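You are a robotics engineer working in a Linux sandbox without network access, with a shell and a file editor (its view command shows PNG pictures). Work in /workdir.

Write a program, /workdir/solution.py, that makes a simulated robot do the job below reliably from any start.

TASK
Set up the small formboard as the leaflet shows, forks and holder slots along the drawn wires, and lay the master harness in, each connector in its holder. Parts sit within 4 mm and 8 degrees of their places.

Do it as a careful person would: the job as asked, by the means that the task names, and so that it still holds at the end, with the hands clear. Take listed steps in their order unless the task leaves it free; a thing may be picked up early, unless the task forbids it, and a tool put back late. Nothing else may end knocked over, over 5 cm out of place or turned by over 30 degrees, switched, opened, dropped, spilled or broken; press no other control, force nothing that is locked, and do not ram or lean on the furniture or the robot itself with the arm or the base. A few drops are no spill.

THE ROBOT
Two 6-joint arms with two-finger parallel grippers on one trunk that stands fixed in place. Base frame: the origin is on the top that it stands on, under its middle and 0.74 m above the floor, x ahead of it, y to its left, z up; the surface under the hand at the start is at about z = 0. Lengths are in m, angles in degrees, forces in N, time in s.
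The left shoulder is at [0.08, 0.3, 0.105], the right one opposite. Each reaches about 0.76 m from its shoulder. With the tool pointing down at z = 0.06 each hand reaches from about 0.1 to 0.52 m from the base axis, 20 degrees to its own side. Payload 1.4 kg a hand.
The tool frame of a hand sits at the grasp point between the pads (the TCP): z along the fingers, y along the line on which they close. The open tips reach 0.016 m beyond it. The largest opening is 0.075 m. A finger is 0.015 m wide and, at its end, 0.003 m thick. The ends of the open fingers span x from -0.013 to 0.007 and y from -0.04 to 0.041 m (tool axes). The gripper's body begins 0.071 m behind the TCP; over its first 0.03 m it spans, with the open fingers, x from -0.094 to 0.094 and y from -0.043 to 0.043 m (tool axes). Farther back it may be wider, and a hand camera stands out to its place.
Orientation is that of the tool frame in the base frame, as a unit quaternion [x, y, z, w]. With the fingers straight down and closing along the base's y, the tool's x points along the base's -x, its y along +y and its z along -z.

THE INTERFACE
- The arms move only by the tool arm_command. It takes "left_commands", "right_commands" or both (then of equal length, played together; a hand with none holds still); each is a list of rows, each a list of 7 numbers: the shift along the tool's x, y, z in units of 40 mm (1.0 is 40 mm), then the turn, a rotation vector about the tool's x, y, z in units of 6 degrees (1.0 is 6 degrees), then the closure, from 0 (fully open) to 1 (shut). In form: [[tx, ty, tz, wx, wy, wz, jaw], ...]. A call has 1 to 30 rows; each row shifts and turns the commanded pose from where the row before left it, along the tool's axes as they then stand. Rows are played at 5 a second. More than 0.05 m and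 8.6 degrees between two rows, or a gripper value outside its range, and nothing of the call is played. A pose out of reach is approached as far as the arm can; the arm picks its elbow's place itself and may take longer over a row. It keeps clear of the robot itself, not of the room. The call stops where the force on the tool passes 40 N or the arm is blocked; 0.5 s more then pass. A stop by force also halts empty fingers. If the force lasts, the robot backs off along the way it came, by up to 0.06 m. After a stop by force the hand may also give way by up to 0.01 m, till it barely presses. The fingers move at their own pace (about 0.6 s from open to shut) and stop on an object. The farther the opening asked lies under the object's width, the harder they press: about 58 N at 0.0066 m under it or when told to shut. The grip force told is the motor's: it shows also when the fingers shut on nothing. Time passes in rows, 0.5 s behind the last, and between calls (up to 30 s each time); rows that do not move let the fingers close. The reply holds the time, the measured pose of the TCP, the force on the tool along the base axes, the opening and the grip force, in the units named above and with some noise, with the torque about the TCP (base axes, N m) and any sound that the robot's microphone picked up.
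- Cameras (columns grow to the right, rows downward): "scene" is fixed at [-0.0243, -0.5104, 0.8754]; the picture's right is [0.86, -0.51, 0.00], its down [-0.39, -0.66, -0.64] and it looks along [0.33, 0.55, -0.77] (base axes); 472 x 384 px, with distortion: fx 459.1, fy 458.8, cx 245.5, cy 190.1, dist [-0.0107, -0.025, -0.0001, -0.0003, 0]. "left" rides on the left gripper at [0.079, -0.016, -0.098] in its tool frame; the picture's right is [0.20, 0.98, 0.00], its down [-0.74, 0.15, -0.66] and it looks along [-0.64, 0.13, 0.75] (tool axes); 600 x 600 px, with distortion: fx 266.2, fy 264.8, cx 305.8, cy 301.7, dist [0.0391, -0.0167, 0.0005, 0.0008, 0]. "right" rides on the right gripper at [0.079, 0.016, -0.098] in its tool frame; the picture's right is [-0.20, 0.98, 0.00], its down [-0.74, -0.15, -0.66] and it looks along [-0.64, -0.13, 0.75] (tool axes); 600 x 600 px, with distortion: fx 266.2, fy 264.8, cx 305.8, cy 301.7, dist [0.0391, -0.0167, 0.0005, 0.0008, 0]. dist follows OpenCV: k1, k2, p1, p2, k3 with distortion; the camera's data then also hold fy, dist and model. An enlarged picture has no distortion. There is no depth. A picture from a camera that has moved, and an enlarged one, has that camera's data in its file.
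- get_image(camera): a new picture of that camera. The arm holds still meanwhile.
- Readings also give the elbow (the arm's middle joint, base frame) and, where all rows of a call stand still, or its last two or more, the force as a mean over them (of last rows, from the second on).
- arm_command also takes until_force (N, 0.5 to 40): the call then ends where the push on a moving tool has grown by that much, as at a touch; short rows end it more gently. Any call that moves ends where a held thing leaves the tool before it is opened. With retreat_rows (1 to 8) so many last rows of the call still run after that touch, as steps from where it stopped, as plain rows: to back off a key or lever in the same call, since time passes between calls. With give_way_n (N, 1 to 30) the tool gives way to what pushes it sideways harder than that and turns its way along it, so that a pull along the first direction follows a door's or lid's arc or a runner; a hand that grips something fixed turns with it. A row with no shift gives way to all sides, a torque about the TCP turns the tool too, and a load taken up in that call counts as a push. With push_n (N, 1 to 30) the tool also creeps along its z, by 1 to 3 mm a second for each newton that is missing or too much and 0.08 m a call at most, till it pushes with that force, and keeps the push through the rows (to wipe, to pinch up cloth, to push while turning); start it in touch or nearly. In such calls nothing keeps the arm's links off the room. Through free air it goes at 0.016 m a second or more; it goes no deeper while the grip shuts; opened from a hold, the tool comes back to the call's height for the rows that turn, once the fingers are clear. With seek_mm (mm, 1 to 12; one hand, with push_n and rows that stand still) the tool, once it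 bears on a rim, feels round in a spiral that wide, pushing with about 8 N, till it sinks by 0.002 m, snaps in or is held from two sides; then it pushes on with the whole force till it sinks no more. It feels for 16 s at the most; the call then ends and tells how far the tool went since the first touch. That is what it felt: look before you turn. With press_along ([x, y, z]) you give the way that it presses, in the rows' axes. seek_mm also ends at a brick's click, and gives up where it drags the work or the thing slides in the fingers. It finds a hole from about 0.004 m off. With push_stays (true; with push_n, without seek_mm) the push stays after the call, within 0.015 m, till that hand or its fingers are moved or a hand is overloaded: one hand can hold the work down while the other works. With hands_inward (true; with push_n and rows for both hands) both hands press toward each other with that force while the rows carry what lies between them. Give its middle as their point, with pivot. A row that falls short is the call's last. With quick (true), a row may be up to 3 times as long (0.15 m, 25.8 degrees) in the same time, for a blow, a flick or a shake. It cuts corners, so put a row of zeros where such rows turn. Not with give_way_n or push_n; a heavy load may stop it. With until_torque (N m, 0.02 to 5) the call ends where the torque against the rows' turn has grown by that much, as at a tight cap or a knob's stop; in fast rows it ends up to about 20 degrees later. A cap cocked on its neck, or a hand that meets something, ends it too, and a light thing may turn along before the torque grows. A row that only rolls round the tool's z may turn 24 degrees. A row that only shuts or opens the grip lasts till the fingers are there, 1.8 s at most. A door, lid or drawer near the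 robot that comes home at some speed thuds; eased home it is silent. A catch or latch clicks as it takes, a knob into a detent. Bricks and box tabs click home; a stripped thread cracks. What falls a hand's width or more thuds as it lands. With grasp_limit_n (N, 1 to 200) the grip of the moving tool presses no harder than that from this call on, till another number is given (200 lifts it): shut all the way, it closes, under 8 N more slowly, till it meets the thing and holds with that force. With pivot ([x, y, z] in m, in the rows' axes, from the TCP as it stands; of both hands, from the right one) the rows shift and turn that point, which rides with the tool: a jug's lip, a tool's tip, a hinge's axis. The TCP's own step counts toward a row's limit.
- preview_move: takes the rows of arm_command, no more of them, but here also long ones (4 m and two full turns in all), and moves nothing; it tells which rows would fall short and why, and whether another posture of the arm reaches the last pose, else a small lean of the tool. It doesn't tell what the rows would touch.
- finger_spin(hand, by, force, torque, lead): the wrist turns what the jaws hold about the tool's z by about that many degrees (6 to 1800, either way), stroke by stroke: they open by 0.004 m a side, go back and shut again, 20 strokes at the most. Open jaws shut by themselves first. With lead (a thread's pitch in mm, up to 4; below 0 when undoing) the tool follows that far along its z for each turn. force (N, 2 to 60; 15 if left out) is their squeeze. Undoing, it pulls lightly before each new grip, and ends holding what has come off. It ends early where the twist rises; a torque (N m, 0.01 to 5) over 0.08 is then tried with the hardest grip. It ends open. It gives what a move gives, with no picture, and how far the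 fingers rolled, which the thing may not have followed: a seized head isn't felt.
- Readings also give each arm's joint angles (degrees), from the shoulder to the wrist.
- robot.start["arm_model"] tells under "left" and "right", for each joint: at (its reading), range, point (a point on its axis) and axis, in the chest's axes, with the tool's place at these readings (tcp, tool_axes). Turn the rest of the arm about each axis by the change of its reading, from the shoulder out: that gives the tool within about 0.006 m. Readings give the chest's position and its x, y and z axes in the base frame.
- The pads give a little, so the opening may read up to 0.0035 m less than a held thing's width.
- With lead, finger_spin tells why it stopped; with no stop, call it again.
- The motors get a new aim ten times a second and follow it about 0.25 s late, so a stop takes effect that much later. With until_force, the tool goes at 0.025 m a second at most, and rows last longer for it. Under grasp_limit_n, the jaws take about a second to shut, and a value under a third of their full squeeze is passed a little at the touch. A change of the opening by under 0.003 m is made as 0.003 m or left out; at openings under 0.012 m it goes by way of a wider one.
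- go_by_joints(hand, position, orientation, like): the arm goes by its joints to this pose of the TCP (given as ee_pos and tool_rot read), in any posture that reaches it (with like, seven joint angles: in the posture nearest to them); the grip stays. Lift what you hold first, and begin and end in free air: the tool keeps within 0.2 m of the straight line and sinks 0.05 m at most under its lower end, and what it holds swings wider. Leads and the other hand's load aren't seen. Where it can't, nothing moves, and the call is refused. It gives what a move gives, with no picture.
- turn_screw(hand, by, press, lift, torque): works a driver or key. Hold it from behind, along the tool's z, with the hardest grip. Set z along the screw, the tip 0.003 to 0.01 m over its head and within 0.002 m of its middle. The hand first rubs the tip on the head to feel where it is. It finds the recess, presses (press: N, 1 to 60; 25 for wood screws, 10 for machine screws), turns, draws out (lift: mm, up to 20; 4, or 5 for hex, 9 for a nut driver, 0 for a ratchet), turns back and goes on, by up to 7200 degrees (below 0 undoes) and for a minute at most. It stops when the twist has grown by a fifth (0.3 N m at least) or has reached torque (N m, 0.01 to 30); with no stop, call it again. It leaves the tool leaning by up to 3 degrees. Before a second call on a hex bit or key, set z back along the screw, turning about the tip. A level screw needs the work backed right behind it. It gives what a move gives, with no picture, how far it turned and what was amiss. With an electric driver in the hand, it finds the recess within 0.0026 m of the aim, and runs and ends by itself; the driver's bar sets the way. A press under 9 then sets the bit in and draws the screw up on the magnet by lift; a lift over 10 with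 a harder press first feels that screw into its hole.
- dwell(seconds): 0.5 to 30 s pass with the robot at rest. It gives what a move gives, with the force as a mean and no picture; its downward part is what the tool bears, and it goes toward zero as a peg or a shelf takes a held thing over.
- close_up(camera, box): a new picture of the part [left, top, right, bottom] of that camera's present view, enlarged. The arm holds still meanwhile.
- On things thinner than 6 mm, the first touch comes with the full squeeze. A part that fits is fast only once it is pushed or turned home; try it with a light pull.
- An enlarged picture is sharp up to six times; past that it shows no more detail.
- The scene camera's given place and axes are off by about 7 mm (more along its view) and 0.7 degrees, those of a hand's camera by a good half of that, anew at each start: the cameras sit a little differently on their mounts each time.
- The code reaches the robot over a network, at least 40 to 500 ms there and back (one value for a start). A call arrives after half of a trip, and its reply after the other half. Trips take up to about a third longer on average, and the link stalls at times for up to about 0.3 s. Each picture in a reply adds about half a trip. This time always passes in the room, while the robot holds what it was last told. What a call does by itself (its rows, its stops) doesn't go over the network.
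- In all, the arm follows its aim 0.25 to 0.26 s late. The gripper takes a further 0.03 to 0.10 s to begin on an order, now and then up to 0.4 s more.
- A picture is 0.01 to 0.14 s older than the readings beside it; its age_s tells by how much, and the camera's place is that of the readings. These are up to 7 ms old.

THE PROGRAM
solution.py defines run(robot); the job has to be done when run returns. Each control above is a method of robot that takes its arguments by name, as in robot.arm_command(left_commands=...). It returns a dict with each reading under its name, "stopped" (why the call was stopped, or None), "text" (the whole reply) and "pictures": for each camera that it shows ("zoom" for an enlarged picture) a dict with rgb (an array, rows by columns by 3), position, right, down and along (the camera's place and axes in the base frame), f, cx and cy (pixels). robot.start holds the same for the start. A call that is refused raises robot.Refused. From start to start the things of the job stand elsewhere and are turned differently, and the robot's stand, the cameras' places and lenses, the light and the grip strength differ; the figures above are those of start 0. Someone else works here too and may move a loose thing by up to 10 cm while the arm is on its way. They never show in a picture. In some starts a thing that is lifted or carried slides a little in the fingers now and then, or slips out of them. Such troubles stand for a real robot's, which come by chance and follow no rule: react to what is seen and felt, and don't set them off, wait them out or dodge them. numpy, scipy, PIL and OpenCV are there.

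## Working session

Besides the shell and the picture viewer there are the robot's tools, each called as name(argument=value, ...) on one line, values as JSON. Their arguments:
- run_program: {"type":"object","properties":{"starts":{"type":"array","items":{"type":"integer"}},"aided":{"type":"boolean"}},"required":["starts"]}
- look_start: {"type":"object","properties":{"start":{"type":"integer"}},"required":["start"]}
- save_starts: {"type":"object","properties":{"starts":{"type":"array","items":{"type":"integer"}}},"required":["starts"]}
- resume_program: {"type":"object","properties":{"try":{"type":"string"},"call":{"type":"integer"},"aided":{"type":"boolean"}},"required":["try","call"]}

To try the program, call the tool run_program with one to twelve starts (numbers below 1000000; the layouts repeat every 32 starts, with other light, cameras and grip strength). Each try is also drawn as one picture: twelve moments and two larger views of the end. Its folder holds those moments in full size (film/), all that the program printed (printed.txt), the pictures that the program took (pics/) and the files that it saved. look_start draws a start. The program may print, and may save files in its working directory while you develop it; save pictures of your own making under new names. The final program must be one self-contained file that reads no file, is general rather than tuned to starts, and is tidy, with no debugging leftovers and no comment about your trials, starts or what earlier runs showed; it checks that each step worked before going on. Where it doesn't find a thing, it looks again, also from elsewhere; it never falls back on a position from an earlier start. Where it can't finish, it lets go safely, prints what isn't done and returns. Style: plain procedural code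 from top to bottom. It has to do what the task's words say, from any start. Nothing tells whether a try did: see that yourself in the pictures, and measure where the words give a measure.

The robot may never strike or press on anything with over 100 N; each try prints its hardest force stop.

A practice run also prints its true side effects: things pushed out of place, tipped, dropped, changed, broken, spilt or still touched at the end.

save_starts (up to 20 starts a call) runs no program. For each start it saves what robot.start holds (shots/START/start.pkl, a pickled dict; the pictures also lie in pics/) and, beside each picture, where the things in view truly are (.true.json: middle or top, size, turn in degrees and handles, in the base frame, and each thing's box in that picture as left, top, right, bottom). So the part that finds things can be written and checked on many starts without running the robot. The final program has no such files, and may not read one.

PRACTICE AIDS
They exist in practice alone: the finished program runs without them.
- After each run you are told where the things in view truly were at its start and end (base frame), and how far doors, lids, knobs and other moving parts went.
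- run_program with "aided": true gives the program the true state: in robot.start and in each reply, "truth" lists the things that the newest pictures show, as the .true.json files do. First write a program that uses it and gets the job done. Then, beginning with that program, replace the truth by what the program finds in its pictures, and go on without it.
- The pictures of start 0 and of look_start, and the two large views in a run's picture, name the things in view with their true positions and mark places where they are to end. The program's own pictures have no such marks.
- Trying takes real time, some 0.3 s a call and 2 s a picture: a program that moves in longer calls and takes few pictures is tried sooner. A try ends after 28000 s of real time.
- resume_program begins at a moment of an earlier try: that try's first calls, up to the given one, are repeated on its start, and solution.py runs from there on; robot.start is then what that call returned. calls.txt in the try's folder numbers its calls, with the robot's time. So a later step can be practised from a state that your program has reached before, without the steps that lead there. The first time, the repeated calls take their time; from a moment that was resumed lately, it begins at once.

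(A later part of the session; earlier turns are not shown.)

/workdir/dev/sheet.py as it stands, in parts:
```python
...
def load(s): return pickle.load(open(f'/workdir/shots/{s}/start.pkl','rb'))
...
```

View /workdir/start0/pics/000_scene.png

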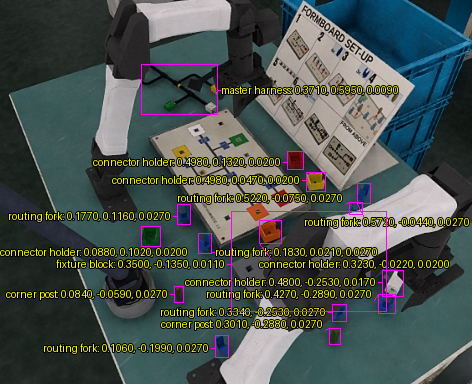

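```bash
cd /workdir; python3 -c "
import pickle
s=pickle.load(open('shots/0/start.pkl','rb'))
import pprint; pprint.pprint(s['arm_model']['left'],width=200)
"; tail -60 runs/010_start3/log.txt | sed 's/\["[a-z]* joints allow[^]]*\]"\]//' | cut -c1-200
```

```text
{'at': [0.22, 25.08, 0.0, 71.74, 83.37, 89.88, 0.34],
 'axis': [[0.0, 0.0, -1.0], [0.0039, 1.0, 0.0], [0.0, 0.0, 0.0], [0.0039, 1.0, 0.0], [0.0039, 1.0, 0.0], [1.0, -0.0039, -0.0033], [0.0033, 0.0022, 1.0]],
 'point': [[0.06, 0.3, -0.0409], [0.08, 0.2999, 0.0], [0.08, 0.2999, 0.0], [0.1919, 0.2995, 0.2391], [0.4423, 0.2985, 0.2696], [0.4815, 0.2984, 0.1955], [0.4419, 0.2984, 0.1603]],
 'range': [[-148.0, 173.0], [-88.0, 118.0], [0.0, 0.0], [2.0, 175.0], [-88.0, 88.0], [2.0, 178.0], [-118.0, 118.0]],
 'slides': [False, False, False, False, False, False, False],
 'tcp': [0.3975, 0.2981, 0.0295],
 'tool_axes': [[-1.0, -0.002, 0.0033], [-0.002, 1.0, -0.0022], [-0.0033, -0.0022, -1.0]]}
[669 1190s]   opened 0.008 off [-0.   0.3  1. ] ang 0.2 F [0.3, 0.9, 0.2] w 0.049 
[672 1194s]   refit 0.75 259 831 [-0.9, -1.0, 0.5, -0.0, 1.7, -0.2]
[672 1194s] green [ 0.402 -0.073  0.021] t0 r w33 tool 20>20 -> block [ 0.23 -0.07] c8.7
[674 1197s]   refit 0.76 263 839 [0.3, -0.2, 0.2, -0.0, 2.0, 0.1]
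[674 1197s]   gap 0.008 8.6
[676 1200s]   above off [-0.1 -0.6  0.4] ang 0.2 F [-1.2, -0.9, -1.5] w 0.049 
[676 1200s]   settled off [-0.1 -0.6  0.4] ang 0.2 F [-1.2, -0.9, -1.5] w 0.049 
[677 1202s]   down off [-0.2  0.5  1.6] ang 0.2 F [0.1, 0.1, 1.1] w 0.049 
[679 1204s]   settled off [-0.  -0.2 -0.4] ang 0.3 F [0.5, 0.9, -0.2] w 0.049 
[680 1206s]   shut off [0.1 0.1 0.1] ang 0.4 F [0.6, 0.1, -0.8] w 0.0321 
[682 1209s]   lifted off [-1.5  0.9 -0.9] ang 0.4 F [0.6, 0.0, -1.1] w 0.0321 
[683 1209s]   load 0.65 130 [-0.0, 0.3, 1.3, 0.2, -1.1, -0.0]
[683 1209s]   green [ 0.403 -0.073  0.022] t2 r w33 tool 17>19 -> board [0.26 0.13] c8.5
[686 1215s]   load 0.79 162 [2.2, -0.1, -1.7, -0.3, -1.5, -0.4]
[687 1215s]   plate 0.95 402 [0.1, -0.2, -3.0, -0.2, -0.3, 0.1]
[688 1217s]   entry off [-1.1 -0.6 12. ] ang 0.8 F [-2.6, -6.4, 33.1] w 0.0321 
[689 1218s]   settled off [-0.5  0.8 21.3] ang 2.2 F [0.1, -2.4, 14.2] w 0.0321 ["right joints allow a turn about the tool's z of: [150.0, -90.0]", 'stops so far: 1, the hardest at 46 N', 'stopped in 
[690 1219s]   in off [-0.8  0.8 37.6] ang 2.4 F [-1.2, -3.5, 19.4] w 0.0321 ["right joints allow a turn about the tool's z of: [150.0, -90.0]", 'stops so far: 1, the hardest at 46 N']
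[691 1221s]   in off [-1.2  0.6 36.3] ang 2.7 F [-1.7, -2.8, 23.7] w 0.0321 ["right joints allow a turn about the tool's z of: [150.0, -90.0]", 'stops so far: 1, the hardest at 46 N']
[692 1222s]   in off [-1.3 -0.5 34.1] ang 2.6 F [-1.9, -4.4, 26.3] w 0.0321 ["right joints allow a turn about the tool's z of: [150.0, -90.0]", 'stops so far: 1, the hardest at 46 N']
[693 1224s]   in off [-1.  -0.8 29.8] ang 2.4 F [-3.7, -5.7, 26.7] w 0.0321 ["right joints allow a turn about the tool's z of: [150.0, -90.0]", 'stops so far: 1, the hardest at 46 N']
[694 1226s]   pushed off [ 0.3  2.7 38.5] ang 2.4 F [-1.8, -2.3, 10.8] w 0.0321 ["right joints allow a turn about the tool's z of: [150.0, -90.0]", 'stops so far: 1, the hardest at 46 N']
[695 1227s]   opened 0.008 off [-0.2 -1.2 -6.4] ang 1.1 F [-0.2, -0.4, 1.3] w 0.0491 ["right joints allow a turn about the tool's z of: [150.0, -90.0]", 'stops so far: 1, the hardest at 46 N']
[697 1229s]   refit 0.09 31 -1229 [-0.2, 0.0, -1.5, 0.7, -0.8, -0.1]
[697 1229s] green [0.265 0.132 0.026] t0 r w33 tool 20>20 -> block [ 0.24 -0.19] c22.5
[699 1232s]   refit 0.06 20 -1229 [-0.0, -1.5, -0.0, 0.2, 0.1, 2.6]
[699 1232s] yellow [0.47  0.145 0.014] t0 r w33 tool 40>40 -> block [ 0.46 -0.07] c18.6
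[701 1236s]   refit 0.73 238 839 [-1.1, 0.2, 0.2, -0.0, 0.1, -0.2]
[701 1236s]   gap 0.008 -1000.0
[701 1236s] yellow [0.472 0.145 0.014] t0 r w33 tool 40>40 -> block [ 0.46 -0.07] c20.1
[703 1238s]   refit 0.72 230 850 [0.3, -0.1, 0.1, 0.1, -0.0, -0.0]
[703 1238s]   gap 0.008 2.0
[705 1242s]   above off [-0.3  0.   1.3] ang 0.4 F [1.0, 1.3, 0.2] w 0.049 ["right joints allow a turn about the tool's z of: [90.0, -140.0]", 'stops so far: 1, the hardest at 46 N']
[708 1245s]   settled off [0.2 0.2 0.9] ang 0.3 F [-0.2, -0.1, 0.3] w 0.049 ["right joints allow a turn about the tool's z of: [90.0, -140.0]", 'stops so far: 1, the hardest at 46 N']
[709 1247s]   down off [-0.5 -0.  -0.8] ang 0.4 F [0.1, -0.2, 1.7] w 0.049 ["right joints allow a turn about the tool's z of: [90.0, -140.0]", 'stops so far: 1, the hardest at 46 N']
[712 1251s]   settled off [ 0.8 -0.4  1.9] ang 0.4 F [-3.1, -3.8, -1.0] w 0.049 ["right joints allow a turn about the tool's z of: [90.0, -140.0]", 'stops so far: 1, the hardest at 46 N']
[713 1252s]   shut off [ 0.9 -0.5  1. ] ang 0.5 F [0.1, -1.8, 0.0] w 0.0323 ["right joints allow a turn about the tool's z of: [90.0, -140.0]", 'stops so far: 1, the hardest at 46 N']
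[715 1256s]   lifted off [ 0.4 -0.1 -3.8] ang 0.6 F [0.7, 0.5, -1.2] w 0.0323 ["right joints allow a turn about the tool's z of: [90.0, -10.0]", 'stops so far: 1, the hardest at 46 N']
[716 1256s]   load 0.82 136 [-0.3, -0.1, -0.3, -0.0, -0.5, 0.2]
[716 1256s]   yellow [0.471 0.145 0.014] t0 r w33 tool 41>40 -> block [ 0.46 -0.07] c15.9
[719 1264s]   load 0.77 127 [0.0, -0.0, -0.0, -0.0, -0.1, 0.0]
[720 1264s]   plate 0.93 218 [-0.0, 0.2, 0.5, -0.1, 0.1, 0.1]
[721 1265s]   entry off [-0.8  0.2 -0.3] ang 0.3 F [0.8, 0.4, -0.4] w 0.0323 ["right joints allow a turn about the tool's z of: [190.0, -50.0]", 'stops so far: 1, the hardest at 46 N']
[724 1269s]   settled off [ 0.2 -0.   0.3] ang 0.2 F [0.8, 0.6, -0.4] w 0.0323 ["right joints allow a turn about the tool's z of: [190.0, -50.0]", 'stops so far: 1, the hardest at 46 N']
[725 1270s]   in off [-0.5 -0.6 13.2] ang 0.2 F [0.3, 0.3, 0.6] w 0.0323 ["right joints allow a turn about the tool's z of: [190.0, -50.0]", 'stops so far: 1, the hardest at 46 N']
[726 1272s]   in off [-0.4 -0.5  8.6] ang 0.3 F [0.5, 0.3, 0.7] w 0.0323 ["right joints allow a turn about the tool's z of: [190.0, -50.0]", 'stops so far: 1, the hardest at 46 N']
[727 1274s]   in off [-0.2 -0.6  4.7] ang 0.4 F [-0.4, 0.0, 0.0] w 0.0323 ["right joints allow a turn about the tool's z of: [190.0, -50.0]", 'stops so far: 1, the hardest at 46 N']
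[728 1275s]   in off [-0.1 -0.9  0.9] ang 0.4 F [1.4, 0.5, 1.9] w 0.0323 ["right joints allow a turn about the tool's z of: [190.0, -50.0]", 'stops so far: 1, the hardest at 46 N']
[729 1277s]   pushed off [-0.9  1.6 -1. ] ang 1.1 F [-2.3, -2.8, 10.3] w 0.0323 ["right joints allow a turn about the tool's z of: [190.0, -50.0]", 'stops so far: 1, the hardest at 46 N']
[730 1278s]   opened 0.0035 off [ 0.3 -0.2  0.8] ang 0.4 F [0.6, -0.3, 0.2] w 0.0403 ["right joints allow a turn about the tool's z of: [190.0, -50.0]", 'stops so far: 1, the hardest at 46 N']
[733 1282s]   refit 0.7 250 963 [1.0, 0.6, 0.9, 0.1, -1.3, 0.1]
[733 1282s] harness [0.385 0.613 0.009] t0 l w9 tool 10>10 -> ('harness', 0, 0, 0) [0.32 0.2 ] c1.4
[736 1290s]   refit 0.72 559 [0.2, -0.4, -0.8, 0.4, 0.7, 0.1]
[736 1290s]   gap 0.0055 2.3
[738 1294s]   above off [-0.3  1.2 -1.4] ang 0.3 F [3.9, 3.1, 0.0] w 0.0196 ["left joints allow a turn about the tool's z of: [150.0, -90.0]", 'stops so far: 1, the hardest at 46 N']
[741 1297s]   settled off [-0.4 -0.9  0.3] ang 0.2 F [1.5, 0.5, -0.1] w 0.0196 ["left joints allow a turn about the tool's z of: [150.0, -90.0]", 'stops so far: 1, the hardest at 46 N']
[742 1299s]   down off [ 0.3 -0.5  3.6] ang 0.4 F [0.7, 1.2, 6.5] w 0.0195 ["left joints allow a turn about the tool's z of: [150.0, -90.0]", 'stops so far: 1, the hardest at 46 N']
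[745 1302s]   settled off [ 0.4 -0.8  1.9] ang 0.4 F [-1.0, -1.6, 13.5] w 0.0195 ["left joints allow a turn about the tool's z of: [150.0, -90.0]", 'stops so far: 1, the hardest at 46 N']
[746 1303s]   shut off [-0.4 -1.7  7.3] ang 0.7 F [-1.4, -0.3, 7.3] w 0.0125 ["left joints allow a turn about the tool's z of: [150.0, -90.0]", 'stops so far: 2, the hardest at 46 N', 'stopped in row 
[748 1307s]   lifted off [ 0.1 -0.2  0.7] ang 0.2 F [-0.7, 0.1, -0.1] w 0.0 ["left joints allow a turn about the tool's z of: [150.0, -90.0]", 'stops so far: 2, the hardest at 46 N']
```

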